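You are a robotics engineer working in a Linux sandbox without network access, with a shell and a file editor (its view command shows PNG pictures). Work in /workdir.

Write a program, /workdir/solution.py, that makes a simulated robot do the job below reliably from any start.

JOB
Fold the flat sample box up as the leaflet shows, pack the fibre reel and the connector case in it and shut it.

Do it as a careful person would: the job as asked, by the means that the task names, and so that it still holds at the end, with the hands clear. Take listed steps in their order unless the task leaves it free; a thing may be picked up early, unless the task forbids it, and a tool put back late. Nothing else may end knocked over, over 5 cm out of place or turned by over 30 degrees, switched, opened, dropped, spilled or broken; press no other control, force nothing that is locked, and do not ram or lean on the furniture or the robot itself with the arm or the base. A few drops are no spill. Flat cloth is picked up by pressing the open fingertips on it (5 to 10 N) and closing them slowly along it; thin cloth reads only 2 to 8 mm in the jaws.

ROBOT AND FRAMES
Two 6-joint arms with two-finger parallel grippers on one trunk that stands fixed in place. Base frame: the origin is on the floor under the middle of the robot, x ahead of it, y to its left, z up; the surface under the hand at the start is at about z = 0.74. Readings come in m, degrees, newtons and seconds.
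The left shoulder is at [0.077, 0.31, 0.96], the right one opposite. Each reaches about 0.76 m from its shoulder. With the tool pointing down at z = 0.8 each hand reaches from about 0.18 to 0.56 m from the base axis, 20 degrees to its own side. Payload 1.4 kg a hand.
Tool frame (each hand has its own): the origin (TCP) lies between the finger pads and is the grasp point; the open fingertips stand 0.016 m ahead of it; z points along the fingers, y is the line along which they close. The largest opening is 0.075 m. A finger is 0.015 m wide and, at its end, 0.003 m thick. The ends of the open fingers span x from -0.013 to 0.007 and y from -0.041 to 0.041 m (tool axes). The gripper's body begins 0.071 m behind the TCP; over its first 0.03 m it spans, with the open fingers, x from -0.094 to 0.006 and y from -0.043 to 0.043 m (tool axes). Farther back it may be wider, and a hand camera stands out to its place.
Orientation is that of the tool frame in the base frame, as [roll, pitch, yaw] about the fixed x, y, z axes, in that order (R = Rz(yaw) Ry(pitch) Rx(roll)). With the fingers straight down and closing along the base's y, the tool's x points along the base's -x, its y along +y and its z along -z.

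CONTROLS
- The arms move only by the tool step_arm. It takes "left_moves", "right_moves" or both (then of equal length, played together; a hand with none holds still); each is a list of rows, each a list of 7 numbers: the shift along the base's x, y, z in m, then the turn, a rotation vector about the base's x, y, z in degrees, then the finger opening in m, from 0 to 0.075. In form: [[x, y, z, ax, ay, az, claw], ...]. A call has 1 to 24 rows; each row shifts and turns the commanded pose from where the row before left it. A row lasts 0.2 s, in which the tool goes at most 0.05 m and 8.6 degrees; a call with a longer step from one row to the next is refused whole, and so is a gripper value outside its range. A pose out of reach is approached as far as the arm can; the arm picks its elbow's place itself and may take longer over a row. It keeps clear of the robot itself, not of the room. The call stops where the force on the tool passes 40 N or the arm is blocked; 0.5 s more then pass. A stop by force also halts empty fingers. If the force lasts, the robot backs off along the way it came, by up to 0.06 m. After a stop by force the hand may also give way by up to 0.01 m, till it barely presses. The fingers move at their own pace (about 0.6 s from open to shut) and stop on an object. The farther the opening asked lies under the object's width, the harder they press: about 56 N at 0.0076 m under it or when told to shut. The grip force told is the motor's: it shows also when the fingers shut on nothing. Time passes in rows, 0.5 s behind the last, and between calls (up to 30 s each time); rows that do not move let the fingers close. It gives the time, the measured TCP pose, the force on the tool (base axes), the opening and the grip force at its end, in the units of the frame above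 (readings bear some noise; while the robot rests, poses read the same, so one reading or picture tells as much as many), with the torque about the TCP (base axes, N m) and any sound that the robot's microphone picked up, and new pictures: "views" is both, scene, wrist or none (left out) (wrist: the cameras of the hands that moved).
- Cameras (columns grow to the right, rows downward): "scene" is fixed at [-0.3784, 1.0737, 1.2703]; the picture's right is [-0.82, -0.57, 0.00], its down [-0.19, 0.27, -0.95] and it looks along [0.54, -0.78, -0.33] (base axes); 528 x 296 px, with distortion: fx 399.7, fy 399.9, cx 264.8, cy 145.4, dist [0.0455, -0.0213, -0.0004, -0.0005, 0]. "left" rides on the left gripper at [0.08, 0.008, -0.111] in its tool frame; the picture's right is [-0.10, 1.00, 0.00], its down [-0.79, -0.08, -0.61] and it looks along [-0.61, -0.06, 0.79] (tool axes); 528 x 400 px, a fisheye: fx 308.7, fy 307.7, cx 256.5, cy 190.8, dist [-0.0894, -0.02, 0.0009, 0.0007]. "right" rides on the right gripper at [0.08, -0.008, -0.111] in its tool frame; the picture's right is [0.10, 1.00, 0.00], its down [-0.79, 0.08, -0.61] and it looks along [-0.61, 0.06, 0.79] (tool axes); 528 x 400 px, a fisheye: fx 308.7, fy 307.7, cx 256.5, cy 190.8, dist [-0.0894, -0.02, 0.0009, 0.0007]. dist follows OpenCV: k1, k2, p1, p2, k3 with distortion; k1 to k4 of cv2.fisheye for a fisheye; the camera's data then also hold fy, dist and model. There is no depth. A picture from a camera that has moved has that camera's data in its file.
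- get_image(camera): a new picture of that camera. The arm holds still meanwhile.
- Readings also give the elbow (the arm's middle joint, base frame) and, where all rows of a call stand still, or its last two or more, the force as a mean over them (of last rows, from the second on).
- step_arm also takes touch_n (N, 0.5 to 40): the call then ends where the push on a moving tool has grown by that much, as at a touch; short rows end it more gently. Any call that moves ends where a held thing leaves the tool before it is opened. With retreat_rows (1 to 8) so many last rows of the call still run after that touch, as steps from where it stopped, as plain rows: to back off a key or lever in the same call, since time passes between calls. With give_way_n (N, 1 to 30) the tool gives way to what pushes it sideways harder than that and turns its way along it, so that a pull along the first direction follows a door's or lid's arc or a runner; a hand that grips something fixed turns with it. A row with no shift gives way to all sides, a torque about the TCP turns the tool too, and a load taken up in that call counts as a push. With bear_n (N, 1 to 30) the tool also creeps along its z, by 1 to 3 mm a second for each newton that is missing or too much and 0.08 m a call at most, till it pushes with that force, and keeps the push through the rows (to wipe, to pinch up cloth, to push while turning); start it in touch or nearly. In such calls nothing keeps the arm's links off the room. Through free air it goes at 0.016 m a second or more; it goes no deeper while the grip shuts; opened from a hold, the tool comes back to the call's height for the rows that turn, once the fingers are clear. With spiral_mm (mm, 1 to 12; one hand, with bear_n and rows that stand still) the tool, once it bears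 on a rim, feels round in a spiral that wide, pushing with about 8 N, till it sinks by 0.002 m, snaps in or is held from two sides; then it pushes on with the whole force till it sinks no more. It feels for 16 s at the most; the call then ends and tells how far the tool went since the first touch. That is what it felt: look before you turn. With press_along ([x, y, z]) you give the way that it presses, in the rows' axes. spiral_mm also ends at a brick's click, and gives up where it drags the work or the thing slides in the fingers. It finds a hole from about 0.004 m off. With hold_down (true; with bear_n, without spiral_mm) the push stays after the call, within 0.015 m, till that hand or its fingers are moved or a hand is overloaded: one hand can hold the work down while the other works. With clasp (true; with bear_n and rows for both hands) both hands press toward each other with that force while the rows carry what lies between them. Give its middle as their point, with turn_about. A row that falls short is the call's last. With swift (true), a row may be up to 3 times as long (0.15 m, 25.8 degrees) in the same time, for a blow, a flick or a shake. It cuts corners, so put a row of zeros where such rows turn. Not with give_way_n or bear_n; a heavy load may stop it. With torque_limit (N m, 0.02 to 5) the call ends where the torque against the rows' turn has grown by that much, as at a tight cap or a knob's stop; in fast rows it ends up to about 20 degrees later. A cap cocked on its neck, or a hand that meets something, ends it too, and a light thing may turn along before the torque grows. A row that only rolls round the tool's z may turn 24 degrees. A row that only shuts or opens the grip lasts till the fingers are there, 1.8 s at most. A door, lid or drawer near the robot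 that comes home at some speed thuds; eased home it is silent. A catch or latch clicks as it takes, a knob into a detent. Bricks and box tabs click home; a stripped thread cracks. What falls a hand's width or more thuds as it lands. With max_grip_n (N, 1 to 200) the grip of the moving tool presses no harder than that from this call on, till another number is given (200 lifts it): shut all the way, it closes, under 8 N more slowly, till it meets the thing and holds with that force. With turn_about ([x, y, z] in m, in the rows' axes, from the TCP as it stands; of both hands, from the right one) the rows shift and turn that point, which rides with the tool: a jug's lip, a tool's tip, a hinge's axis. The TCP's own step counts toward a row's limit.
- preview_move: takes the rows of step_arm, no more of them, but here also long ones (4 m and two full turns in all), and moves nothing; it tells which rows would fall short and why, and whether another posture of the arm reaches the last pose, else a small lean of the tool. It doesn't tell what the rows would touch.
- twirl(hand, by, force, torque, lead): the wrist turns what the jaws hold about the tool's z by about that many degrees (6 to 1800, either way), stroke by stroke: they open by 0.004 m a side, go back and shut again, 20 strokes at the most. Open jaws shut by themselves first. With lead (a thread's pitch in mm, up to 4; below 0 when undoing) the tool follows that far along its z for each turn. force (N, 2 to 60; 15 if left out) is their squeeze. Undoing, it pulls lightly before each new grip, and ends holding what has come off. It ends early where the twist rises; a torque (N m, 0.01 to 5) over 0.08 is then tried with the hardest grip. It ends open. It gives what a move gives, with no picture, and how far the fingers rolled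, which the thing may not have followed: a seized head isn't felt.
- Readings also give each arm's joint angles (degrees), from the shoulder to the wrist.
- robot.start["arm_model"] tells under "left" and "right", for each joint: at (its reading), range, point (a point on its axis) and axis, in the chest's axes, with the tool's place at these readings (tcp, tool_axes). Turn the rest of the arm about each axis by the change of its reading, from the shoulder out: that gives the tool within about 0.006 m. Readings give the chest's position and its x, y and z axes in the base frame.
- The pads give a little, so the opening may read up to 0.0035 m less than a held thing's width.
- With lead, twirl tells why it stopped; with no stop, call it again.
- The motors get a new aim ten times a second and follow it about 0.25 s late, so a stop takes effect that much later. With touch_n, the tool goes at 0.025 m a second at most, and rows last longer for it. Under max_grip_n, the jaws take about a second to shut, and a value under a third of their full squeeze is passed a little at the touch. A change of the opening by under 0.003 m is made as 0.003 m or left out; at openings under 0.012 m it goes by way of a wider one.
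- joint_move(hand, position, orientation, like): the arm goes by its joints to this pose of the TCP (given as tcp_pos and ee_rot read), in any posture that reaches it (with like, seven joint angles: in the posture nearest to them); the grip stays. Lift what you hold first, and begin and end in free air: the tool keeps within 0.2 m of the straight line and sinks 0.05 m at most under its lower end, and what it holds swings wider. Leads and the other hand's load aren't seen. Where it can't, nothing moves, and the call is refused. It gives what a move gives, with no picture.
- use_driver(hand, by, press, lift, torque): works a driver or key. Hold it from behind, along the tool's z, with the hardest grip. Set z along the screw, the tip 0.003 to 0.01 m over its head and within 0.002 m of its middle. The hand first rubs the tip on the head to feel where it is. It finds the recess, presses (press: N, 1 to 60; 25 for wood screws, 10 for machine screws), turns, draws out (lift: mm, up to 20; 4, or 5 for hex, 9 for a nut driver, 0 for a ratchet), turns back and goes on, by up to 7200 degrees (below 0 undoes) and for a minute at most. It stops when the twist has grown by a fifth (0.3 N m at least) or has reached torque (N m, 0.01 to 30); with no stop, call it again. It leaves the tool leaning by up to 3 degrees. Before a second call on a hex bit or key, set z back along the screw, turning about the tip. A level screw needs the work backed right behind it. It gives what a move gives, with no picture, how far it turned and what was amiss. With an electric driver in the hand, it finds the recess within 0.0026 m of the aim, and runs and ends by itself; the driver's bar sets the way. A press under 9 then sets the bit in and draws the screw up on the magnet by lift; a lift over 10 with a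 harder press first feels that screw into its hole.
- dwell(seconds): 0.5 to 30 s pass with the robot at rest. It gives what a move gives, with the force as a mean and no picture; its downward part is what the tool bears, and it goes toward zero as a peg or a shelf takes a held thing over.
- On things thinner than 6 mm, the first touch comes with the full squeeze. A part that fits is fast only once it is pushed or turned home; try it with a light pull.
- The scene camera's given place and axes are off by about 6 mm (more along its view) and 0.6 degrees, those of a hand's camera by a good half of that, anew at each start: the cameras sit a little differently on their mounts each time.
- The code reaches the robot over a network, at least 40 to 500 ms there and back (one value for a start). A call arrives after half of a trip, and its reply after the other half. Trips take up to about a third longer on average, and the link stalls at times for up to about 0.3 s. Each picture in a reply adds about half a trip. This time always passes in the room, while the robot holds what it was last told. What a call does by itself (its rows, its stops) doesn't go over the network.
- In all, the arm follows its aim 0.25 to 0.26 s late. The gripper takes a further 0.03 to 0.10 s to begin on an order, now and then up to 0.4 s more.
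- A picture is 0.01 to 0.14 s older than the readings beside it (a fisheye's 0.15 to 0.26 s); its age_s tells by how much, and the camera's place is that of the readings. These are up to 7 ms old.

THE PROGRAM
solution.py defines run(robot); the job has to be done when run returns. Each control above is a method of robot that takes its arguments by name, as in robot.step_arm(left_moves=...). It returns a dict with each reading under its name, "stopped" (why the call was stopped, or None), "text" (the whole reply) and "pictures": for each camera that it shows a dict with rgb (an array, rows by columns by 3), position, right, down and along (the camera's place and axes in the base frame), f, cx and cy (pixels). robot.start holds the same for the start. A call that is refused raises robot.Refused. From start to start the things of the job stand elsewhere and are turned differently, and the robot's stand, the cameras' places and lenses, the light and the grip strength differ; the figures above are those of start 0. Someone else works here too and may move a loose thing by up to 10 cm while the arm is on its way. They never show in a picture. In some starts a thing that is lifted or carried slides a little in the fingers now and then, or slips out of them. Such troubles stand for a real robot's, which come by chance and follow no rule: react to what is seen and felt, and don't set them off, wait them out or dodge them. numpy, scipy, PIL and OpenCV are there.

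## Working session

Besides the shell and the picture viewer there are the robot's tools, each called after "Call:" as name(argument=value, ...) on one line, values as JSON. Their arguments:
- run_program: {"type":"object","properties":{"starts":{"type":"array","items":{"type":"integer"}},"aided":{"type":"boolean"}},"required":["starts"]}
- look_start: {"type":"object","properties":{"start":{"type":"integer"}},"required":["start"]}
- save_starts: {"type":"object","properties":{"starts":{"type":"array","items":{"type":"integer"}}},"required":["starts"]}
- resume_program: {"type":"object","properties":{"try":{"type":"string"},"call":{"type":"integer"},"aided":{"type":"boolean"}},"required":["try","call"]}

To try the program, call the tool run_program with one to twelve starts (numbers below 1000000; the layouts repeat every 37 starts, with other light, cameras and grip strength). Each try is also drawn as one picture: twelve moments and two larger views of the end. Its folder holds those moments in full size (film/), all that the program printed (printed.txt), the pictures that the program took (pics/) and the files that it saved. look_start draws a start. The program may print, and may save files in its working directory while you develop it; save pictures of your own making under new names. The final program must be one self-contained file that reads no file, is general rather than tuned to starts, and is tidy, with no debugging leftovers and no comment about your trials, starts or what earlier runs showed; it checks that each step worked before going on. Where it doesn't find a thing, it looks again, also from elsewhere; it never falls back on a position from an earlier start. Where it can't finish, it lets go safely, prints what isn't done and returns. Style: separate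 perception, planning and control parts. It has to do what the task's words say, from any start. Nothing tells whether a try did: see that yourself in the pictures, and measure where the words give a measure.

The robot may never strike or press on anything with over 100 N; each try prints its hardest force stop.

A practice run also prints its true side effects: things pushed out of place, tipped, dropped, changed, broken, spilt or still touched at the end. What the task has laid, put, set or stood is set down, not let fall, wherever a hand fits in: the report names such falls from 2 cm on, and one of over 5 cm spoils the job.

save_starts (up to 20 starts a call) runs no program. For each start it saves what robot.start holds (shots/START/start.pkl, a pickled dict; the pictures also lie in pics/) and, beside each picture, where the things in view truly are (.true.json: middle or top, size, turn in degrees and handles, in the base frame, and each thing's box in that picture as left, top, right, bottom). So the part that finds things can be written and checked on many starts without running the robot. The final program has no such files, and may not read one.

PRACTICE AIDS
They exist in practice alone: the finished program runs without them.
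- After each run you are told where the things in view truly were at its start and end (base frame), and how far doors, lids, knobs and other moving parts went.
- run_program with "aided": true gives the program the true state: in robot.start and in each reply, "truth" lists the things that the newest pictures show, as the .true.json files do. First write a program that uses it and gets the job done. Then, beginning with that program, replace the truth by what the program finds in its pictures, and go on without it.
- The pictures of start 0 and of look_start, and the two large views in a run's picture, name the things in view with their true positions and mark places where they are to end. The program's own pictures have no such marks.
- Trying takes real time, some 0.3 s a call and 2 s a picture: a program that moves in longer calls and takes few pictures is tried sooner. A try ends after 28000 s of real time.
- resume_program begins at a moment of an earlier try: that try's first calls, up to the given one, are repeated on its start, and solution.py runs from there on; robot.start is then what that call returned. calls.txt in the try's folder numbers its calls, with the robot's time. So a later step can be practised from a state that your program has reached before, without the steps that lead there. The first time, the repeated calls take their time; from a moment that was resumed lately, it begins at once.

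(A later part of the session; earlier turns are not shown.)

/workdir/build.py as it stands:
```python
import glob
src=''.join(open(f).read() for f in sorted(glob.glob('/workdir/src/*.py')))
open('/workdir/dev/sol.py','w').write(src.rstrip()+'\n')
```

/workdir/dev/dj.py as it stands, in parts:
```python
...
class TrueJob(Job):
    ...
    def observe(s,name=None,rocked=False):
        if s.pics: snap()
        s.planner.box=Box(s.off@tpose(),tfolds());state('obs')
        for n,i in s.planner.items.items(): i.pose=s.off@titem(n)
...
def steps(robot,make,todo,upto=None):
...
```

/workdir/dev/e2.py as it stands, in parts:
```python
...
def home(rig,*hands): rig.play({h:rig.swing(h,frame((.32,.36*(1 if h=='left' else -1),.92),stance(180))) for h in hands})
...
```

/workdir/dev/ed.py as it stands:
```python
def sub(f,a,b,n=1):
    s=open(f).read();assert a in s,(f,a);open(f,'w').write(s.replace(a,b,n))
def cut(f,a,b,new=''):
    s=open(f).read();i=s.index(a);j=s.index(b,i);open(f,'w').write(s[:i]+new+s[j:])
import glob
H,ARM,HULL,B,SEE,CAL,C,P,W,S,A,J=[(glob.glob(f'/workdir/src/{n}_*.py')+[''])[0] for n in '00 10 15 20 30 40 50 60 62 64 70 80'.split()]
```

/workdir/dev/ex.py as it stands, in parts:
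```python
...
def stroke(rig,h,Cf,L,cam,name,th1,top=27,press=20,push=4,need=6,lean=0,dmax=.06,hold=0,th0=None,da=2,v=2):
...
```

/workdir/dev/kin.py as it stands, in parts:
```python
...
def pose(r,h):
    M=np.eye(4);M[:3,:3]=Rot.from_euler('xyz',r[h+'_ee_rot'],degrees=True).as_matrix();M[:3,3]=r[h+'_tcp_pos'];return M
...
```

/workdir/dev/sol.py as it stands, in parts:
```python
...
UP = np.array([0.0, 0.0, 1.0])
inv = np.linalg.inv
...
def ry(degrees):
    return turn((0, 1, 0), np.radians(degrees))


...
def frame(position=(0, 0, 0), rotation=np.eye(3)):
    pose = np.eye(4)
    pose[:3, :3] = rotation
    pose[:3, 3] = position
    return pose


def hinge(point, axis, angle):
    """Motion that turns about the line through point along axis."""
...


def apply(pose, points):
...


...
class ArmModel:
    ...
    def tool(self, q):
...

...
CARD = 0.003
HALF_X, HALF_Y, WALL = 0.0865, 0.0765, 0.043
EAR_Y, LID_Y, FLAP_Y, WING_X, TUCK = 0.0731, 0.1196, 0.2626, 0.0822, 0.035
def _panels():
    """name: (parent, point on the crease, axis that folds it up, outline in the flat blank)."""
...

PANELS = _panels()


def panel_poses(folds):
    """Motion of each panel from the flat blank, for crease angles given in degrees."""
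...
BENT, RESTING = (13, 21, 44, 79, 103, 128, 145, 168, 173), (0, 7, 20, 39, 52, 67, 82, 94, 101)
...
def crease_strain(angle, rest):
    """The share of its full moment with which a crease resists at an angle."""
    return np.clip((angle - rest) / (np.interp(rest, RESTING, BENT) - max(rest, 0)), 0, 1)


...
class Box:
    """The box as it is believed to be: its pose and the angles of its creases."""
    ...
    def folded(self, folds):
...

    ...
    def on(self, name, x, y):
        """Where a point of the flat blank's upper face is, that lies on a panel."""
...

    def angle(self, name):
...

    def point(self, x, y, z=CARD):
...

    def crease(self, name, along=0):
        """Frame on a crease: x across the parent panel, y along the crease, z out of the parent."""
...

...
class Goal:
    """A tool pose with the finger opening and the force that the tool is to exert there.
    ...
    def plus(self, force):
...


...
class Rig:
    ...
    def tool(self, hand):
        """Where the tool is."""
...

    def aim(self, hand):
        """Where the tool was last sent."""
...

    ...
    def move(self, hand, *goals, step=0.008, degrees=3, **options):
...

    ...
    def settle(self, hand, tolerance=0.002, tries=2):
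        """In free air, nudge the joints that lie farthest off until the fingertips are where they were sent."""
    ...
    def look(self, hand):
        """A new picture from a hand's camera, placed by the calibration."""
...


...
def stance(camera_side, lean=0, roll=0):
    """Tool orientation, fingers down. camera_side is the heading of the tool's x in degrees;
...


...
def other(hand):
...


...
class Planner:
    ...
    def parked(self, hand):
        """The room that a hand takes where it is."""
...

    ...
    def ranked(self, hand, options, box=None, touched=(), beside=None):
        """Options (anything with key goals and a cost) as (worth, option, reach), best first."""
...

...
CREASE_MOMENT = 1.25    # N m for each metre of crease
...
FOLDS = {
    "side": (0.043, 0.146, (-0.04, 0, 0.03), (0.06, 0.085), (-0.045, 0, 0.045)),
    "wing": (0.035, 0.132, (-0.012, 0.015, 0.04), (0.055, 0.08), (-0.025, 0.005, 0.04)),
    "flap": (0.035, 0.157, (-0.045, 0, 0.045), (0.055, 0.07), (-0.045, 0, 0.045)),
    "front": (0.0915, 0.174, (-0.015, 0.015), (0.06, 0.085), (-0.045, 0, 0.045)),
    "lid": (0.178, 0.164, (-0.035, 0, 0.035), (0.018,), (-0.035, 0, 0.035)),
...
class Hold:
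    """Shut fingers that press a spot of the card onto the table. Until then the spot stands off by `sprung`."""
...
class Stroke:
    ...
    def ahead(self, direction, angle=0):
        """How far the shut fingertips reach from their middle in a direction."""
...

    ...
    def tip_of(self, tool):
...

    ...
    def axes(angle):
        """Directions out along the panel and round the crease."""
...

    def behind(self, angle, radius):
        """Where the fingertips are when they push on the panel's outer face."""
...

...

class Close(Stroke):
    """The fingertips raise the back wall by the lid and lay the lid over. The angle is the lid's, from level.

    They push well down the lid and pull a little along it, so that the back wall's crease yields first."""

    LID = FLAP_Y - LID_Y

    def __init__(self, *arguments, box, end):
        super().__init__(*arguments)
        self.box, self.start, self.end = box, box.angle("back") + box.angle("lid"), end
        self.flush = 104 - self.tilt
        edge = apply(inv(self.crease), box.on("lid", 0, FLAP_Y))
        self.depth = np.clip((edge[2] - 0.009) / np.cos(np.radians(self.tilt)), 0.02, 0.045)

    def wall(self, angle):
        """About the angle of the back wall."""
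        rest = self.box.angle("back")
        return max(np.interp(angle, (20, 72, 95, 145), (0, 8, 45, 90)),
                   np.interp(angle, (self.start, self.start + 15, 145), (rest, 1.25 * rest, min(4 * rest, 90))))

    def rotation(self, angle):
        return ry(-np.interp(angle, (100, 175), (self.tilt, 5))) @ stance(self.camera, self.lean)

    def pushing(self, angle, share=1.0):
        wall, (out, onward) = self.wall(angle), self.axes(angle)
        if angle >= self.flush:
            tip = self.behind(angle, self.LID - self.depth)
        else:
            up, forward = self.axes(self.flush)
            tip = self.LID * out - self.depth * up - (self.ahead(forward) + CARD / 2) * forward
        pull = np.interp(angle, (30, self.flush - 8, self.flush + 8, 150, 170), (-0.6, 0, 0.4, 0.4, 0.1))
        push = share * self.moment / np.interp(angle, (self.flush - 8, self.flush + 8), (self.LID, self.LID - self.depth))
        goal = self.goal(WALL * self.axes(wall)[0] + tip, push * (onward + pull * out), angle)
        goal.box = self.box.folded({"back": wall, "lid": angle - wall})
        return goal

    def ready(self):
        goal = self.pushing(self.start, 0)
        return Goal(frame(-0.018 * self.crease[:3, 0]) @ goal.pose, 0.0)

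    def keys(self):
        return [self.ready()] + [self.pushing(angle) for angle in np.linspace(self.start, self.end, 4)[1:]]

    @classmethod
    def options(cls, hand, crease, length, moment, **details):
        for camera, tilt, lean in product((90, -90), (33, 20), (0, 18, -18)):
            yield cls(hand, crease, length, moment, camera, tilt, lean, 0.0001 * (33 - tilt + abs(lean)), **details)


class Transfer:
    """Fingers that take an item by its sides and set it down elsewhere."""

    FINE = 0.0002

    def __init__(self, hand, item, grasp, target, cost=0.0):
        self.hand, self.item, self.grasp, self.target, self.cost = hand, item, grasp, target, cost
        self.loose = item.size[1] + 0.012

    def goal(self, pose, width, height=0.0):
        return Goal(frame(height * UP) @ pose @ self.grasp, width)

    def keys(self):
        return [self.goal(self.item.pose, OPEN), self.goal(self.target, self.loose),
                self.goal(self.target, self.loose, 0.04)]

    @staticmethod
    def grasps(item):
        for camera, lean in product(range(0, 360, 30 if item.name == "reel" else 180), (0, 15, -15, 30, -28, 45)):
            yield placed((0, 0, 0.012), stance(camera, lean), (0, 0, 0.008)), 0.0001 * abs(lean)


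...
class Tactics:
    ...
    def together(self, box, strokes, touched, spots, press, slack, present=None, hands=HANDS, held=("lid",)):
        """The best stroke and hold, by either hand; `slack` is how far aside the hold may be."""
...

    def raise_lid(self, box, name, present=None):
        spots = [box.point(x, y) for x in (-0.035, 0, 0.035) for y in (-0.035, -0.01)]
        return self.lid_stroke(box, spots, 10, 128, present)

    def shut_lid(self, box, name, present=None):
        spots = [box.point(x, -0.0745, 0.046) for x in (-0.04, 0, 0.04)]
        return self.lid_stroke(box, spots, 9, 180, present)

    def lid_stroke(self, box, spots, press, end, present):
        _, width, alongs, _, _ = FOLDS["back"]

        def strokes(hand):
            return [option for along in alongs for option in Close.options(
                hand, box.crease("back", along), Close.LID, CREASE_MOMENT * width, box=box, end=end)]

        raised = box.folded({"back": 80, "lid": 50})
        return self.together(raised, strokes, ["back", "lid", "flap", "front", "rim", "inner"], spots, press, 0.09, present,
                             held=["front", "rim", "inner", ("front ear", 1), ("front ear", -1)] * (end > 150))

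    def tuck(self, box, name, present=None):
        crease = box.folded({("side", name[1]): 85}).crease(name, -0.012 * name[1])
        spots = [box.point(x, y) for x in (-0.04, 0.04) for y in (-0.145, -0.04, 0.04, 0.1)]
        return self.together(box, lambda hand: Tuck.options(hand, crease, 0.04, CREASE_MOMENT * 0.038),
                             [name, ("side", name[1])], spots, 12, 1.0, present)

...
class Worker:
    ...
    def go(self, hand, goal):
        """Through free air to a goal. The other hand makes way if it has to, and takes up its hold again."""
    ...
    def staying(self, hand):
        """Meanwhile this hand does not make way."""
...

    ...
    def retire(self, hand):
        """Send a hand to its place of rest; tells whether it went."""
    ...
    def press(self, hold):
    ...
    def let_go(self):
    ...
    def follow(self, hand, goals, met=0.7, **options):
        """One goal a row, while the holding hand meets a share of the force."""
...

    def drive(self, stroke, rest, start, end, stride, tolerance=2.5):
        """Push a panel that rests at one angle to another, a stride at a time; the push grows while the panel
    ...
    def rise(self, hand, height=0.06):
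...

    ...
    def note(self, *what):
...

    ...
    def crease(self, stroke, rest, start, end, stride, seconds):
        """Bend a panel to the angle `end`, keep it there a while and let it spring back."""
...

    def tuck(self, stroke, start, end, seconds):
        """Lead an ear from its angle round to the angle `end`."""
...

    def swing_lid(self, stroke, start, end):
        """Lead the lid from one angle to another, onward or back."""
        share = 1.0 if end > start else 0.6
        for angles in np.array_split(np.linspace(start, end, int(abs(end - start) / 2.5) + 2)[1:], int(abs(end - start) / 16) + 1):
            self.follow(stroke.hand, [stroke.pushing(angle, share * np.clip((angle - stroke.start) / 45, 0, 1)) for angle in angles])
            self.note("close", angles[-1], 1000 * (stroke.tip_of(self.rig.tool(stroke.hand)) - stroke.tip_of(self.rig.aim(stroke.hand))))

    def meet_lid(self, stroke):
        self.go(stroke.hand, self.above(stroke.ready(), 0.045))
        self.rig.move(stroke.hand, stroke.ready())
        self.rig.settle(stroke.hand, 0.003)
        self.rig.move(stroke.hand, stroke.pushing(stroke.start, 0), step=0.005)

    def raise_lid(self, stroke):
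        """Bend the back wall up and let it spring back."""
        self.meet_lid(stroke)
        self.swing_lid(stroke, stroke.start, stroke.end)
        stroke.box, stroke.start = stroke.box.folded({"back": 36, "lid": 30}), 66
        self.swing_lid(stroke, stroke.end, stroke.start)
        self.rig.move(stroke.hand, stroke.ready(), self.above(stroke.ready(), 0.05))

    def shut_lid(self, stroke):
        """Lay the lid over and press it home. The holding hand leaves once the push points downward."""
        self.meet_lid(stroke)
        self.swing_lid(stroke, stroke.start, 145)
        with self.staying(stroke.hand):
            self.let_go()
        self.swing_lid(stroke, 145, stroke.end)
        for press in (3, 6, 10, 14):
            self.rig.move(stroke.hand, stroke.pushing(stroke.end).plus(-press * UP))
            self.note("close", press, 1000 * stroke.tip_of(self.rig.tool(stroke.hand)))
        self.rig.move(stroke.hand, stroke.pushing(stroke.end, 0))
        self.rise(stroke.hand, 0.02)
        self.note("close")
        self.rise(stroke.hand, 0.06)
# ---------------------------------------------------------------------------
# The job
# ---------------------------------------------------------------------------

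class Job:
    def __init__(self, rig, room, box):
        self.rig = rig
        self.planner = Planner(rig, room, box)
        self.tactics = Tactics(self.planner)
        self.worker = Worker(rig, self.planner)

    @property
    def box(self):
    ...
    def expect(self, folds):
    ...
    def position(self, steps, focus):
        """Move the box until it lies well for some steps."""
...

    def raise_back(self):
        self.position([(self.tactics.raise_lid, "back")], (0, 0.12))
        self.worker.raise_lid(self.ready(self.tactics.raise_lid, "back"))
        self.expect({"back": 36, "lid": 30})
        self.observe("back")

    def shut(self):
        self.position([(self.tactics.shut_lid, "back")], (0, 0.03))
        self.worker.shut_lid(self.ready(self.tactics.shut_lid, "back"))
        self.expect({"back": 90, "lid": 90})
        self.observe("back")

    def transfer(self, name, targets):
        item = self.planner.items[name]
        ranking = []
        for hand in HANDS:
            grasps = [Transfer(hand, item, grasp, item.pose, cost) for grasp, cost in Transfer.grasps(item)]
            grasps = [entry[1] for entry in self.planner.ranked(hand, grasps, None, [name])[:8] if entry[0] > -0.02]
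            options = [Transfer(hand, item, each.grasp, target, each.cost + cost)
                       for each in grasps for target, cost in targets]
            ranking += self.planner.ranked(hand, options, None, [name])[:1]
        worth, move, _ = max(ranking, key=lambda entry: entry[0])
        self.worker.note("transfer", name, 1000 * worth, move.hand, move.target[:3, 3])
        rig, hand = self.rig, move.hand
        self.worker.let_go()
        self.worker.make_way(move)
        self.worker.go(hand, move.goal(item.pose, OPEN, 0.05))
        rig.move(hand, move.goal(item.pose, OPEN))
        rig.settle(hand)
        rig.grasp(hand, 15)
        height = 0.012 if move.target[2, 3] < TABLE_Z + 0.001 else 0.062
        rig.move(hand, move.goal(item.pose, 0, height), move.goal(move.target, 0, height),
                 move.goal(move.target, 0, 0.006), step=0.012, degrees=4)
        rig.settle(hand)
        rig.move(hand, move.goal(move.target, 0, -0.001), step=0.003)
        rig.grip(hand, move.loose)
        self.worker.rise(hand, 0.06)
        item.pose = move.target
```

View /tmp/v.png

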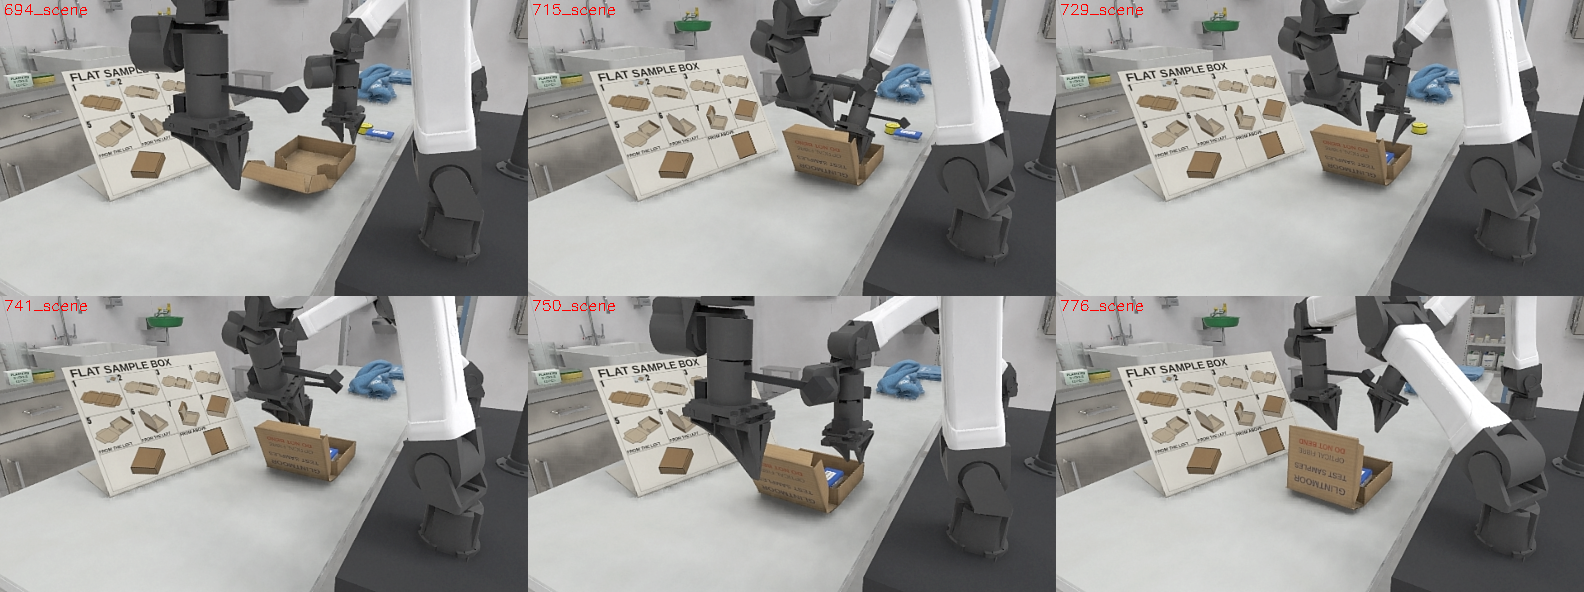

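```bash
cd /workdir
cd dev; python3 - <<'E'
from ed import *
cut(W,"class Close(Stroke):","class Transfer:",'''class Close(Stroke):
    """The fingertips raise the back wall and lay the lid over. The angle is the lid's, from level.

    They push the lid near its hinge and pull a little along it, so that the back wall is up before the wings
    come down. A lid that lies too low for that is first lifted by its edge, and the tips slide down it."""

    LID, NEAR, STEER = FLAP_Y - LID_Y, 0.027, 150

    def __init__(self, *arguments, box, end):
        super().__init__(*arguments)
        self.box, self.rest, self.end = box, box.angle("back") + box.angle("lid"), end
        self.low = self.rest < 108 - self.tilt
        self.start = 120 - self.tilt if self.low else self.rest
        edge = apply(inv(self.crease), box.on("lid", 0, FLAP_Y))
        self.depth = np.clip((edge[2] - 0.009) / np.cos(np.radians(self.tilt)), 0.02, 0.045)

    def wall(self, angle):
        """About the angle of the back wall."""
        rest = self.box.angle("back")
        first = rest + 0.15 * (self.start - self.rest)
        return np.interp(angle, (self.rest - 1, self.start, max(140, self.start + 25)), (rest, first, 90))

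    def rotation(self, angle):
        return ry(-np.interp(angle, (90, 160), (self.tilt, 28))) @ stance(self.camera, self.lean)

    def on_lid(self, angle, tip, push, pull):
        wall, (out, onward) = self.wall(angle), self.axes(angle)
        goal = self.goal(WALL * self.axes(wall)[0] + tip, push * (onward + pull * out), angle)
        goal.box = self.box.folded({"back": wall, "lid": angle - wall})
        return goal

    def lifting(self, angle):
        flush, push = 104 - self.tilt, 0.8 * self.moment / self.LID * np.clip((angle - self.rest) / 25, 0, 1)
        if angle >= flush:
            return self.on_lid(angle, self.behind(angle, self.LID - self.depth), 1.3 * push, 0)
        up, forward = self.axes(flush)
        tip = self.LID * self.axes(angle)[0] - self.depth * up - (self.ahead(forward) + CARD / 2) * forward
        return self.on_lid(angle, tip, push, np.interp(angle, (30, flush), (-0.6, 0)))

    def sliding(self, radius, drag=0.7):
        return self.on_lid(self.start, self.behind(self.start, radius), 0.55 * self.moment / radius, -drag)

    def pushing(self, angle, share=1.0):
        push = share * self.moment / np.interp(angle, (130, 165), (0.055, 0.033))
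        pull = np.interp(angle, (100, 135), (0.35 if self.low else 0.15, 0.5))
        return self.on_lid(angle, self.behind(angle, self.NEAR), push, pull)

    def ready(self):
        goal = self.lifting(self.rest) if self.low else self.pushing(self.start, 0)
        return Goal(frame(-0.02 * self.crease[:3, 0]) @ goal.pose, 0.0, box=self.box.folded({"lid": self.start}))

    def keys(self):
        return ([self.ready()] + [self.lifting(self.start)] * int(self.low)
                + [self.pushing(angle) for angle in np.linspace(max(self.start, 124 - self.tilt), self.end, 3)])

    @classmethod
    def options(cls, hand, crease, length, moment, **details):
        for camera, tilt, lean in product((90, -90), (45, 36), (0, 18, -18)):
            yield cls(hand, crease, length, moment, camera, tilt, lean, 0.0002 * (45 - tilt + abs(lean) / 2), **details)


''')
cut(S,"    def raise_lid(self","    def tuck(self",'''    def raise_lid(self, box, name, present=None):
        spots = [box.point(x, y) for x in (-0.035, 0, 0.035) for y in (-0.015, 0.01)]
        return self.lid_stroke(box, spots, [], 13, 118, present)

    def shut_lid(self, box, name, present=None):
        spots = [box.point(x, -0.0745, 0.046) for x in (-0.04, 0, 0.04)]
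        return self.lid_stroke(box, spots, FRONT_PARTS, 9, 180, present)

    def lid_stroke(self, box, spots, held, press, end, present):
        _, width, alongs, _, _ = FOLDS["back"]

        def strokes(hand):
            return [option for along in alongs for option in Close.options(
                hand, box.crease("back", along), 0.07, CREASE_MOMENT * width, box=box, end=end)]

        raised = box.folded({"back": 70, "lid": 50})
        return self.together(raised, strokes, ["back", "lid", "flap"] + BACK_EARS + WINGS + SIDES, spots, press, 0.09, present, held=held)

    def press_lid(self, box, hand, beside):
        """A press on the front of the lid, while the other hand keeps it down."""
        spots = [box.point(x, -0.048, 0.046) for x in (-0.03, 0, 0.03)]
        return self.planner.ranked(hand, Hold.options(hand, spots, 16), Box(box.pose), (), beside)[0][1]

''')
sub(B,"PANELS = _panels()\n",'''PANELS = _panels()
SIDES, WINGS, FRONT_EARS, BACK_EARS = ([(name, 1), (name, -1)] for name in ("side", "wing", "front ear", "back ear"))
FRONT_PARTS = ["front", "rim", "inner"] + FRONT_EARS
''')
s=open(A).read();i=s.index("    def swing_lid(self")
s=s[:i]+'''    def meet_lid(self, stroke):
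        """Bring the fingertips to the lid's outer face, near its hinge."""
        rig, hand = self.rig, stroke.hand
        self.go(hand, Goal(frame(0.04 * UP - 0.02 * stroke.crease[:3, 0]) @ stroke.ready().pose, 0.0))
        rig.move(hand, stroke.ready())
        rig.settle(hand, 0.003)
        if not stroke.low:
            rig.move(hand, stroke.pushing(stroke.start, 0), step=0.005)
            return
        rig.move(hand, stroke.lifting(stroke.rest), step=0.005)
        self.follow(hand, [stroke.lifting(angle) for angle in np.r_[np.arange(stroke.rest, stroke.start, 3), stroke.start]])
        self.note("close", 1000 * (stroke.tip_of(rig.tool(hand)) - stroke.tip_of(rig.aim(hand))))
        self.follow(hand, [stroke.sliding(radius) for radius in np.linspace(stroke.LID - stroke.depth, stroke.NEAR, 14)])
        for drag in (1.1, 1.5, 2):
            short = stroke.tip_of(rig.tool(hand)) - stroke.tip_of(rig.aim(hand))
            self.note("close", 1000 * short)
            if short @ stroke.axes(stroke.start)[0] < 0.007:
                break
            self.follow(hand, [stroke.sliding(stroke.NEAR, drag)] * 3)

    def raise_lid(self, stroke):
        """Bend the back wall up and let it spring back."""
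        self.meet_lid(stroke)
        self.drive(stroke, -99 if stroke.low else stroke.rest, stroke.start, stroke.end, 14, 4)
        self.follow(stroke.hand, [stroke.pushing(angle, share) for angle, share in
                                  zip(np.linspace(stroke.end, 90, 8), np.linspace(0.6, 0, 8))])
        away = Goal(frame(-0.045 * stroke.crease[:3, 0]) @ stroke.pushing(90).pose)
        self.rig.move(stroke.hand, away, Goal(frame(0.03 * UP - 0.035 * stroke.crease[:3, 0]) @ away.pose))

    def shut_lid(self, stroke, press):
        """Lay the lid over. Then the holding hand leaves the front wall and presses the lid home."""
        rig, hand = self.rig, stroke.hand
        self.meet_lid(stroke)
        self.drive(stroke, -99 if stroke.low else stroke.rest - 15, stroke.start, stroke.end, 16)
        rig.move(hand, stroke.pushing(stroke.end, 1.3).plus(-3 * UP))
        self.note("close")
        self.planner.box = self.planner.box.folded({"back": 90, "lid": 90})
        with self.staying(hand):
            self.press(press(other(hand), self.planner.parked(hand)))
        self.note("close")
        rig.move(hand, stroke.pushing(stroke.end, 0))
        self.rise(hand, 0.05)
        self.note("close")
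        self.let_go()
        self.note("close")
'''
open(A,'w').write(s)
sub(J,'''        self.worker.shut_lid(self.ready(self.tactics.shut_lid, "back"))''','''        self.worker.shut_lid(self.ready(self.tactics.shut_lid, "back"),
                             lambda hand, beside: self.tactics.press_lid(self.box, hand, beside))''')
sub(B,"return np.clip((angle - rest) / (np.interp(rest, RESTING, BENT) - max(rest, 0)), 0, 1)","return np.clip((angle - rest) / (np.interp(rest, RESTING, BENT) - max(rest, 0)), 0, 1)")
E
cd ..; python3 build.py; cat > solution.py <<'E'
import sys; sys.path.insert(0,'/workdir/dev')
from exp_e2e import *
def run(robot): steps(robot,make,todo,'shut')
E
```

```text
(no output)
```

Call:
resume_program(try="066_start1", call=482, aided=true)

```text
start 1: the program ran to its end; ended at 1327 s after 79 calls; force stops 0; side effects: sample box lid is still touched; picture: runs/069_start1/film.png
truly, at the start (base frame, m): flat sample box middle [0.434, 0.067, 0.741], turned -3.0 degrees; fibre reel middle [0.481, -0.137, 0.753], turned -35.0 degrees; flat sample box inside top [0.435, 0.068, 0.743], turned -3.0 degrees; connector case middle [0.465, -0.249, 0.752], turned 51.0 degrees; flat sample box left side middle [0.326, 0.072, 0.741], turned to 0.0 degrees (shut 90.0, open 0.0); flat sample box left back ear middle [0.332, 0.17, 0.741], turned to 0.0 degrees (shut 90.0, open 0.0); flat sample box back wall middle [0.44, 0.165, 0.741], turned to -0.0 degrees (shut 90.0, open 0.0); flat sample box left front ear middle [0.321, -0.028, 0.741], turned to -0.0 degrees (shut 90.0, open 0.0); flat sample box left lid wing middle [0.347, 0.266, 0.741], turned to 0.0 degrees (shut 90.0, open 0.0); flat sample box front wall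 middle [0.429, -0.032, 0.741], turned to -0.0 degrees (shut 90.0, open 0.0); flat sample box lid middle [0.445, 0.258, 0.741], turned to 0.0 degrees (shut 90.0, open 0.0); flat sample box wall top middle [0.428, -0.056, 0.741], turned to -0.0 degrees (shut 90.0, open 0.0); flat sample box inner wall middle [0.427, -0.081, 0.741], turned to 0.0 degrees (shut 90.0, open 0.0); flat sample box right side middle [0.542, 0.061, 0.741], turned to 0.0 degrees (shut 90.0, open 0.0); flat sample box right back ear middle [0.547, 0.158, 0.741], turned to 0.0 degrees (shut 90.0, open 0.0); flat sample box lid flap middle [0.449, 0.346, 0.741], turned to 0.0 degrees (shut 90.0, open 0.0)
truly, at the end (base frame, m): flat sample box middle [0.427, -0.031, 0.741], turned -9.0 degrees; fibre reel middle [0.474, -0.036, 0.756], turned 113.0 degrees; flat sample box inside top [0.427, -0.029, 0.743], turned -9.0 degrees; connector case middle [0.395, -0.032, 0.755], turned 90.0 degrees; flat sample box lid middle [0.437, 0.034, 0.844], turned to 54.7 degrees (shut 90.0, open 0.0); flat sample box right lid wing middle [0.513, 0.006, 0.839], turned to 97.5 degrees (shut 90.0, open 0.0); flat sample box lid flap middle [0.43, -0.01, 0.897], turned to 103.0 degrees (shut 90.0, open 0.0); flat sample box wall top middle [0.415, -0.104, 0.785], turned to 82.9 degrees (shut 90.0, open 0.0); flat sample box back wall middle [0.44, 0.055, 0.761], turned to 61.4 degrees (shut 90.0, open 0.0); flat sample box right back ear middle [0.498, 0.029, 0.762], turned to 95.7 degrees (shut 90.0, open 0.0); flat sample box left front ear middle [0.357, -0.094, 0.762], turned to 89.6 degrees (shut 90.0, open 0.0); flat sample box left lid wing middle [0.355, 0.031, 0.839], turned to 96.7 degrees (shut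 90.0, open 0.0); flat sample box inner wall middle [0.416, -0.1, 0.764], turned to 96.1 degrees (shut 90.0, open 0.0); flat sample box front wall middle [0.415, -0.107, 0.763], turned to 89.4 degrees (shut 90.0, open 0.0); flat sample box left side middle [0.342, -0.018, 0.763], turned to 91.8 degrees (shut 90.0, open 0.0); flat sample box left back ear middle [0.377, 0.052, 0.762], turned to 88.5 degrees (shut 90.0, open 0.0)
truly, parts that move: flat sample box left side turns from 90 (shut) to 0 (open) degrees: 0 at the start, 0 to 91.8 on the way, 91.8 at the end; flat sample box left back ear turns from 90 (shut) to 0 (open) degrees: 0 at the start, 0 to 144.6 on the way, 88.5 at the end; flat sample box back wall turns from 90 (shut) to 0 (open) degrees: -0 at the start, -1.4 to 78.2 on the way, 61.4 at the end; flat sample box left front ear turns from 90 (shut) to 0 (open) degrees: -0 at the start, -0 to 90.6 on the way, 89.6 at the end; flat sample box left lid wing turns from 90 (shut) to 0 (open) degrees: 0 at the start, 0 to 120.2 on the way, 96.7 at the end; flat sample box front wall turns from 90 (shut) to 0 (open) degrees: -0 at the start, -0 to 90.7 on the way, 89.4 at the end; flat sample box lid turns from 90 (shut) to 0 (open) degrees: 0 at the start, 0 to 78 on the way, 54.7 at the end; flat sample box wall top turns from 90 (shut) to 0 (open) degrees: -0 at the start, -0 to 82.9 on the way, 82.9 at the end
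resumed 066_start1/ck_foldflap.pkl

position 13 None | 
plan back 11 Close:l(-90,45,0)@[ 0.44 -0.1 ] Hold:r@[ 0.4  -0.19]z[0.1 0.2] None | [ 5.7 10. ]=14+63 | [ 1.9 -4.4]=7+64 | 89,92,-0,10=31+58 | 106,116,8,7=36+78 | 
[498] obs fr=89 rim=80 in=99 bk=15 lid=36 flap=103 sL=91 feL=90 beL=85 wL=97 sR=89 feR=90 beR=82 wR=97 [ 0.447 -0.184] -1.8 tilt 0 
CK raise call 498

transfer case -12 right [ 0.4048 -0.1793  0.743 ] | 
[512] obs fr=89 rim=80 in=99 bk=15 lid=36 flap=103 sL=91 feL=90 beL=85 wL=97 sR=89 feR=90 beR=82 wR=97 [ 0.446 -0.185] -1.8 tilt 0 
transfer reel 6 right [ 0.4768 -0.1813  0.743 ] | 
[523] obs fr=89 rim=80 in=99 bk=15 lid=36 flap=103 sL=91 feL=90 beL=85 wL=97 sR=89 feR=90 beR=82 wR=97 [ 0.446 -0.185] -1.8 tilt 0 
CK pack call 523

position 11 Carry:r->[ 0.41 -0.01],0 | 
[533] obs fr=89 rim=80 in=99 bk=13 lid=36 flap=103 sL=92 feL=90 beL=85 wL=97 sR=89 feR=90 beR=82 wR=97 [ 0.422 -0.015] 0.0 tilt 0 
plan back 13 Close:l(-90,45,0)@[0.45 0.07] Hold:r@[ 0.37 -0.09]z[-0.1  0.2] None | [ 3.6 -0.1]=23+50+97+97+103+80 | [ 4.5 -1.6]=20+58+97+97+103+80 | 91,98,3,10=36+61+97+97+103+80 | 114,114,5,7=42+76+97+97+103+80 | 130,126,7,7=56+69+97+97+103+80 | 142,133,8,10=58+68+97+97+103+80 | 149,136,9,14=60+67+97+97+103+80 | 152,140,10,18=63+66+97+97+103+80 | 156,140,13,21=65+65+97+97+103+80 | 156,140,14,21=68+64+97+98+103+80 | 156,140,16,21=70+63+97+100+103+80 | 156,142,17,21=72+62+97+101+103+80 | =73+62+97+102+103+80 | =78+61+108+114+103+81 | =66+55+98+97+103+83 | =61+55+98+97+103+83 | 
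[561] obs fr=89 rim=83 in=96 bk=61 lid=55 flap=103 sL=92 feL=90 beL=88 wL=97 sR=92 feR=90 beR=96 wR=98 [ 0.427 -0.031] -8.9 tilt 0 
CK shut call 561
```

```bash
cd /workdir
cd dev; python3 - <<'E'
from ed import *
cut(W,"class Close(Stroke):","class Transfer:",'''class Close(Stroke):
    """The fingertips raise the back wall by the lid's hinge and then stroke forward along the lid, which shuts it.

    The angle is the back wall's. A lid that lies too low for the hand is first lifted by its edge."""

    LID, NEAR = FLAP_Y - LID_Y, 0.009

    def __init__(self, *arguments, box, shuts):
        super().__init__(*arguments)
        self.box, self.shuts = box, shuts
        self.rest, self.roomy = box.angle("back") + box.angle("lid"), 116 - self.tilt
        self.low = self.rest < self.roomy - 12
        self.start = box.angle("back") + 0.18 * max(0, self.roomy - self.rest)
        edge = apply(inv(self.crease), box.on("lid", 0, FLAP_Y))
        self.depth = np.clip((edge[2] - 0.009) / np.cos(np.radians(self.tilt)), 0.02, 0.045)

    def rotation(self, angle):
        return ry(-np.interp(angle, (95, 165), (self.tilt, 12))) @ stance(self.camera, self.lean)

    def on_lid(self, wall, lid, tip, push, pull):
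        """A goal for angles of the back wall and of the lid from level; the tip is given from the lid's hinge."""
        out, onward = self.axes(lid)
        goal = self.goal(WALL * self.axes(wall)[0] + tip, push * (onward + pull * out), lid)
        goal.box = self.box.folded({"back": wall, "lid": lid - wall})
        return goal

    def lifting(self, lid):
        wall = np.interp(lid, (self.rest, self.roomy), (self.box.angle("back"), self.start))
        flush, push = 104 - self.tilt, 0.8 * self.moment / self.LID * np.clip((lid - self.rest) / 25, 0, 1)
        if lid >= flush:
            return self.on_lid(wall, lid, self.behind(lid, self.LID - self.depth), 1.3 * push, 0)
        up, forward = self.axes(flush)
        tip = self.LID * self.axes(lid)[0] - self.depth * up - (self.ahead(forward) + CARD / 2) * forward
        return self.on_lid(wall, lid, tip, push, np.interp(lid, (30, flush), (-0.6, 0)))

    def sliding(self, radius, drag=0.6):
        push = 0.55 * self.moment / max(radius, 0.045)
        return self.on_lid(self.start, self.roomy, self.behind(self.roomy, radius), push, -drag)

    def pushing(self, angle, share=1.0):
        lid = max(self.roomy + 0.3 * (angle - self.start), angle + max(self.box.angle("lid"), 28) + 7)
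        lever = self.NEAR + WALL * np.cos(np.radians(lid - angle))
        return self.on_lid(angle, lid, self.behind(lid, self.NEAR), share * self.moment / lever,
                           np.interp(lid - angle, (35, 60), (0.15, 0.4)))

    def stroking(self, radius):
        first = self.pushing(90).box.angle("lid")
        fold = np.interp(radius, (self.NEAR, 0.022, 0.04, 0.065, 0.09), (first, max(first, 52), 70, 85, 90))
        push = 1.1 * self.moment / (radius + WALL * np.cos(np.radians(fold))) + np.interp(radius, (0.06, 0.11), (0, 1.5))
        return self.on_lid(90, 90 + fold, self.behind(90 + fold, radius), push, 0.6)

    def ready(self):
        goal = self.lifting(self.rest) if self.low else self.pushing(self.start, 0)
        return Goal(frame(-0.02 * self.crease[:3, 0]) @ goal.pose, 0.0, box=self.box.folded({"lid": 90}))

    def keys(self):
        pushes = [self.pushing(angle) for angle in (self.start + 12, 90)]
        pushes[0].box = pushes[1].box
        return [self.ready()] + [self.lifting(self.roomy)] * int(self.low) + pushes + [self.stroking(0.06)] * self.shuts

    @classmethod
    def options(cls, hand, crease, length, moment, **details):
        for camera, tilt, lean in product((90, -90), (45, 36), (0, 18, -18)):
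            yield cls(hand, crease, length, moment, camera, tilt, lean, 0.0002 * (45 - tilt + abs(lean) / 2), **details)


''')
sub(S,"13, 118, present)","13, False, present)")
sub(S,"9, 180, present)","9, True, present)")
sub(S,"held, press, end, present):","held, press, shuts, present):")
sub(S,"0.07, CREASE_MOMENT * width, box=box, end=end)","WALL + 0.005, CREASE_MOMENT * width, box=box, shuts=shuts)")
sub(S,'{"back": 70, "lid": 50}','{"back": 90, "lid": 35}')
cut(S,"    def press_lid(","    def tuck(self","")
s=open(A).read();i=s.index("    def meet_lid(self")
s=s[:i]+'''    def raise_back(self, stroke):
        """Bring the fingertips to the lid's hinge and push the back wall upright."""
        rig, hand = self.rig, stroke.hand
        self.go(hand, Goal(frame(0.04 * UP - 0.02 * stroke.crease[:3, 0]) @ stroke.ready().pose, 0.0))
        rig.move(hand, stroke.ready())
        rig.settle(hand, 0.003)
        if stroke.low:
            rig.move(hand, stroke.lifting(stroke.rest), step=0.005)
            self.follow(hand, [stroke.lifting(angle) for angle in np.r_[np.arange(stroke.rest, stroke.roomy, 3), stroke.roomy]])
            self.note("close", 1000 * (stroke.tip_of(rig.tool(hand)) - stroke.tip_of(rig.aim(hand))))
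            self.follow(hand, [stroke.sliding(radius) for radius in np.linspace(stroke.LID - stroke.depth, stroke.NEAR, 15)])
            for drag in (1.2, 2, 3):
                short = stroke.tip_of(rig.tool(hand)) - stroke.tip_of(rig.aim(hand))
                self.note("close", 1000 * short)
                if short @ stroke.axes(stroke.roomy)[0] < 0.005:
                    break
                self.follow(hand, [stroke.sliding(stroke.NEAR, drag)] * 3)
        else:
            rig.move(hand, stroke.pushing(stroke.start, 0), step=0.005)
        return self.drive(stroke, stroke.box.angle("back") - 12, stroke.start, 91, 15)

    def release_back(self, stroke):
        """Let the back wall spring back gently."""
        self.follow(stroke.hand, [stroke.pushing(angle, share) for angle, share in
                                  zip(np.linspace(90, 50, 8), np.linspace(0.7, 0, 8))])
        away = Goal(frame(-0.025 * stroke.crease[:3, 0]) @ stroke.pushing(50).pose)
        self.rig.move(stroke.hand, away, Goal(frame(0.04 * UP - 0.04 * stroke.crease[:3, 0]) @ away.pose))

    def shut_lid(self, stroke):
        """With the back wall upright, stroke the lid down and press it home. The holding hand leaves on the way."""
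        rig, hand = self.rig, stroke.hand
        for radii in np.array_split(np.arange(stroke.NEAR, 0.062, 0.003), 3):
            self.follow(hand, [stroke.stroking(radius) for radius in radii])
            self.note("close", 1000 * radii[-1], 1000 * (stroke.tip_of(rig.tool(hand)) - stroke.tip_of(rig.aim(hand))))
        with self.staying(hand):
            self.retire(other(hand))
        self.follow(hand, [stroke.stroking(radius) for radius in np.arange(0.062, 0.121, 0.005)])
        self.note("close", 1000 * stroke.tip_of(rig.tool(hand)))
        last = stroke.stroking(0.12)
        for press in (6, 11, 16):
            rig.move(hand, Goal(last.pose, 0.0, press * last.pose[:3, 2]))
            self.note("close", press, 1000 * stroke.tip_of(rig.tool(hand)))
        rig.move(hand, Goal(last.pose))
        self.rise(hand, 0.02)
        self.note("close")
        self.rise(hand, 0.06)
'''
open(A,'w').write(s)
cut(J,"    def raise_back(self):","    def transfer(self",'''    def raise_back(self):
        self.position([(self.tactics.raise_lid, "back")], (0, 0.09))
        stroke = self.ready(self.tactics.raise_lid, "back")
        self.worker.raise_back(stroke)
        self.worker.release_back(stroke)
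        self.expect({"back": 46, "lid": 30})
        self.observe("back")

    def shut(self):
        self.position([(self.tactics.shut_lid, "back")], (0, 0.03))
        stroke = self.ready(self.tactics.shut_lid, "back")
        self.worker.raise_back(stroke)
        self.worker.shut_lid(stroke)
        self.expect({"back": 90, "lid": 90})
        self.observe("back")

''')
E
cd ..; python3 build.py
```

```text
(no output)
```

Call:
resume_program(try="066_start1", call=482, aided=true)

```text
start 1: the program ran to its end; ended at 1250 s after 36 calls; force stops 0; side effects: sb reel is still touched; picture: runs/070_start1/film.png
truly, at the start (base frame, m): flat sample box middle [0.434, 0.067, 0.741], turned -3.0 degrees; fibre reel middle [0.481, -0.137, 0.753], turned -35.0 degrees; flat sample box inside top [0.435, 0.068, 0.743], turned -3.0 degrees; connector case middle [0.465, -0.249, 0.752], turned 51.0 degrees; flat sample box left side middle [0.326, 0.072, 0.741], turned to 0.0 degrees (shut 90.0, open 0.0); flat sample box left back ear middle [0.332, 0.17, 0.741], turned to 0.0 degrees (shut 90.0, open 0.0); flat sample box back wall middle [0.44, 0.165, 0.741], turned to -0.0 degrees (shut 90.0, open 0.0); flat sample box left front ear middle [0.321, -0.028, 0.741], turned to -0.0 degrees (shut 90.0, open 0.0); flat sample box left lid wing middle [0.347, 0.266, 0.741], turned to 0.0 degrees (shut 90.0, open 0.0); flat sample box front wall middle [0.429, -0.032, 0.741], turned to -0.0 degrees (shut 90.0, open 0.0); flat sample box lid middle [0.445, 0.258, 0.741], turned to 0.0 degrees (shut 90.0, open 0.0); flat sample box wall top middle [0.428, -0.056, 0.741], turned to -0.0 degrees (shut 90.0, open 0.0); flat sample box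 inner wall middle [0.427, -0.081, 0.741], turned to 0.0 degrees (shut 90.0, open 0.0); flat sample box right side middle [0.542, 0.061, 0.741], turned to 0.0 degrees (shut 90.0, open 0.0); flat sample box right back ear middle [0.547, 0.158, 0.741], turned to 0.0 degrees (shut 90.0, open 0.0); flat sample box lid flap middle [0.449, 0.346, 0.741], turned to 0.0 degrees (shut 90.0, open 0.0)
truly, at the end (base frame, m): flat sample box middle [0.444, -0.184, 0.741], turned -2.0 degrees; fibre reel middle [0.343, -0.429, 0.753], turned -4.0 degrees; connector case middle [0.416, -0.183, 0.755], turned -92.0 degrees; flat sample box lid middle [0.449, -0.05, 0.836], turned to 32.7 degrees (shut 90.0, open 0.0); flat sample box left lid wing middle [0.368, -0.062, 0.844], turned to 96.7 degrees (shut 90.0, open 0.0); flat sample box lid flap middle [0.449, -0.044, 0.906], turned to 100.8 degrees (shut 90.0, open 0.0); flat sample box back wall middle [0.447, -0.091, 0.755], turned to 38.1 degrees (shut 90.0, open 0.0); flat sample box right lid wing middle [0.528, -0.068, 0.844], turned to 97.4 degrees (shut 90.0, open 0.0); flat sample box left back ear middle [0.385, -0.107, 0.763], turned to 86.3 degrees (shut 90.0, open 0.0); flat sample box right back ear middle [0.509, -0.111, 0.763], turned to 83.7 degrees (shut 90.0, open 0.0); flat sample box left front ear middle [0.382, -0.255, 0.763], turned to 89.6 degrees (shut 90.0, open 0.0); flat sample box front wall middle [0.44, -0.261, 0.763], turned to 89.4 degrees (shut 90.0, open 0.0); flat sample box inner wall middle [0.441, -0.254, 0.764], turned to 97.4 degrees (shut 90.0, open 0.0); flat sample box left side middle [0.357, -0.181, 0.763], turned to 90.6 degrees (shut 90.0, open 0.0); flat sample box right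 side middle [0.53, -0.188, 0.763], turned to 88.6 degrees (shut 90.0, open 0.0); leaflet middle [0.743, 0.08, 0.873], turned -106.0 degrees
truly, parts that move: flat sample box left side turns from 90 (shut) to 0 (open) degrees: 0 at the start, 0 to 91.5 on the way, 90.6 at the end; flat sample box left back ear turns from 90 (shut) to 0 (open) degrees: 0 at the start, 0 to 89.4 on the way, 86.3 at the end; flat sample box back wall turns from 90 (shut) to 0 (open) degrees: -0 at the start, -1.5 to 87 on the way, 38.1 at the end; flat sample box left front ear turns from 90 (shut) to 0 (open) degrees: -0 at the start, -0 to 89.6 on the way, 89.6 at the end; flat sample box left lid wing turns from 90 (shut) to 0 (open) degrees: 0 at the start, 0 to 96.7 on the way, 96.7 at the end; flat sample box front wall turns from 90 (shut) to 0 (open) degrees: -0 at the start, -0 to 89.5 on the way, 89.4 at the end; flat sample box lid turns from 90 (shut) to 0 (open) degrees: 0 at the start, 0 to 64 on the way, 32.7 at the end; flat sample box wall top turns from 90 (shut) to 0 (open) degrees: -0 at the start, -0 to 81.5 on the way, 81.5 at the end
resumed 066_start1/ck_foldflap.pkl

position 5 None | 
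plan back 3 Close:l(-90,45,0)@[ 0.4 -0.1] Hold:r@[ 0.43 -0.2 ]z[0.1 0.4] None | [6.2 6.8]=13+60 | [0.7 2.9]=7+64 | 24,48,1,10=42+48 | 63,77,11,7=63+52 | 91,103,16,4=87+50 | 
[499] obs fr=89 rim=81 in=98 bk=38 lid=33 flap=101 sL=91 feL=90 beL=86 wL=97 sR=89 feR=90 beR=84 wR=97 [ 0.448 -0.184] -1.7 tilt 0 
CK raise call 499

transfer case -12 right [ 0.4058 -0.1794  0.743 ] | 
[513] obs fr=89 rim=82 in=97 bk=38 lid=33 flap=101 sL=91 feL=90 beL=86 wL=97 sR=89 feR=90 beR=84 wR=97 [ 0.444 -0.184] -2.4 tilt 0 
transfer reel 4 right [ 0.4778 -0.1811  0.743 ] | Traceback (most recent call last):
  File "/workdir/dev/sol.py", line 849, in move
    return self.play({hand: self.line(hand, goals, step, degrees)}, **options)
                            ~~~~~~~~~^^^^^^^^^^^^^^^^^^^^^^^^^^^^
  File "/workdir/dev/sol.py", line 834, in line
    track.append((self.joints(hand, blend(poses[i], poses[i + 1], t)),
                  ~~~~~~~~~~~^^^^^^^^^^^^^^^^^^^^^^^^^^^^^^^^^^^^^^^^
  File "/workdir/dev/sol.py", line 786, in joints
    raise Trouble(f"the {hand} hand cannot reach {pose[:3, 3].round(3)}")
sol.Trouble: the right hand cannot reach [ 0.361 -0.384  0.823]
```

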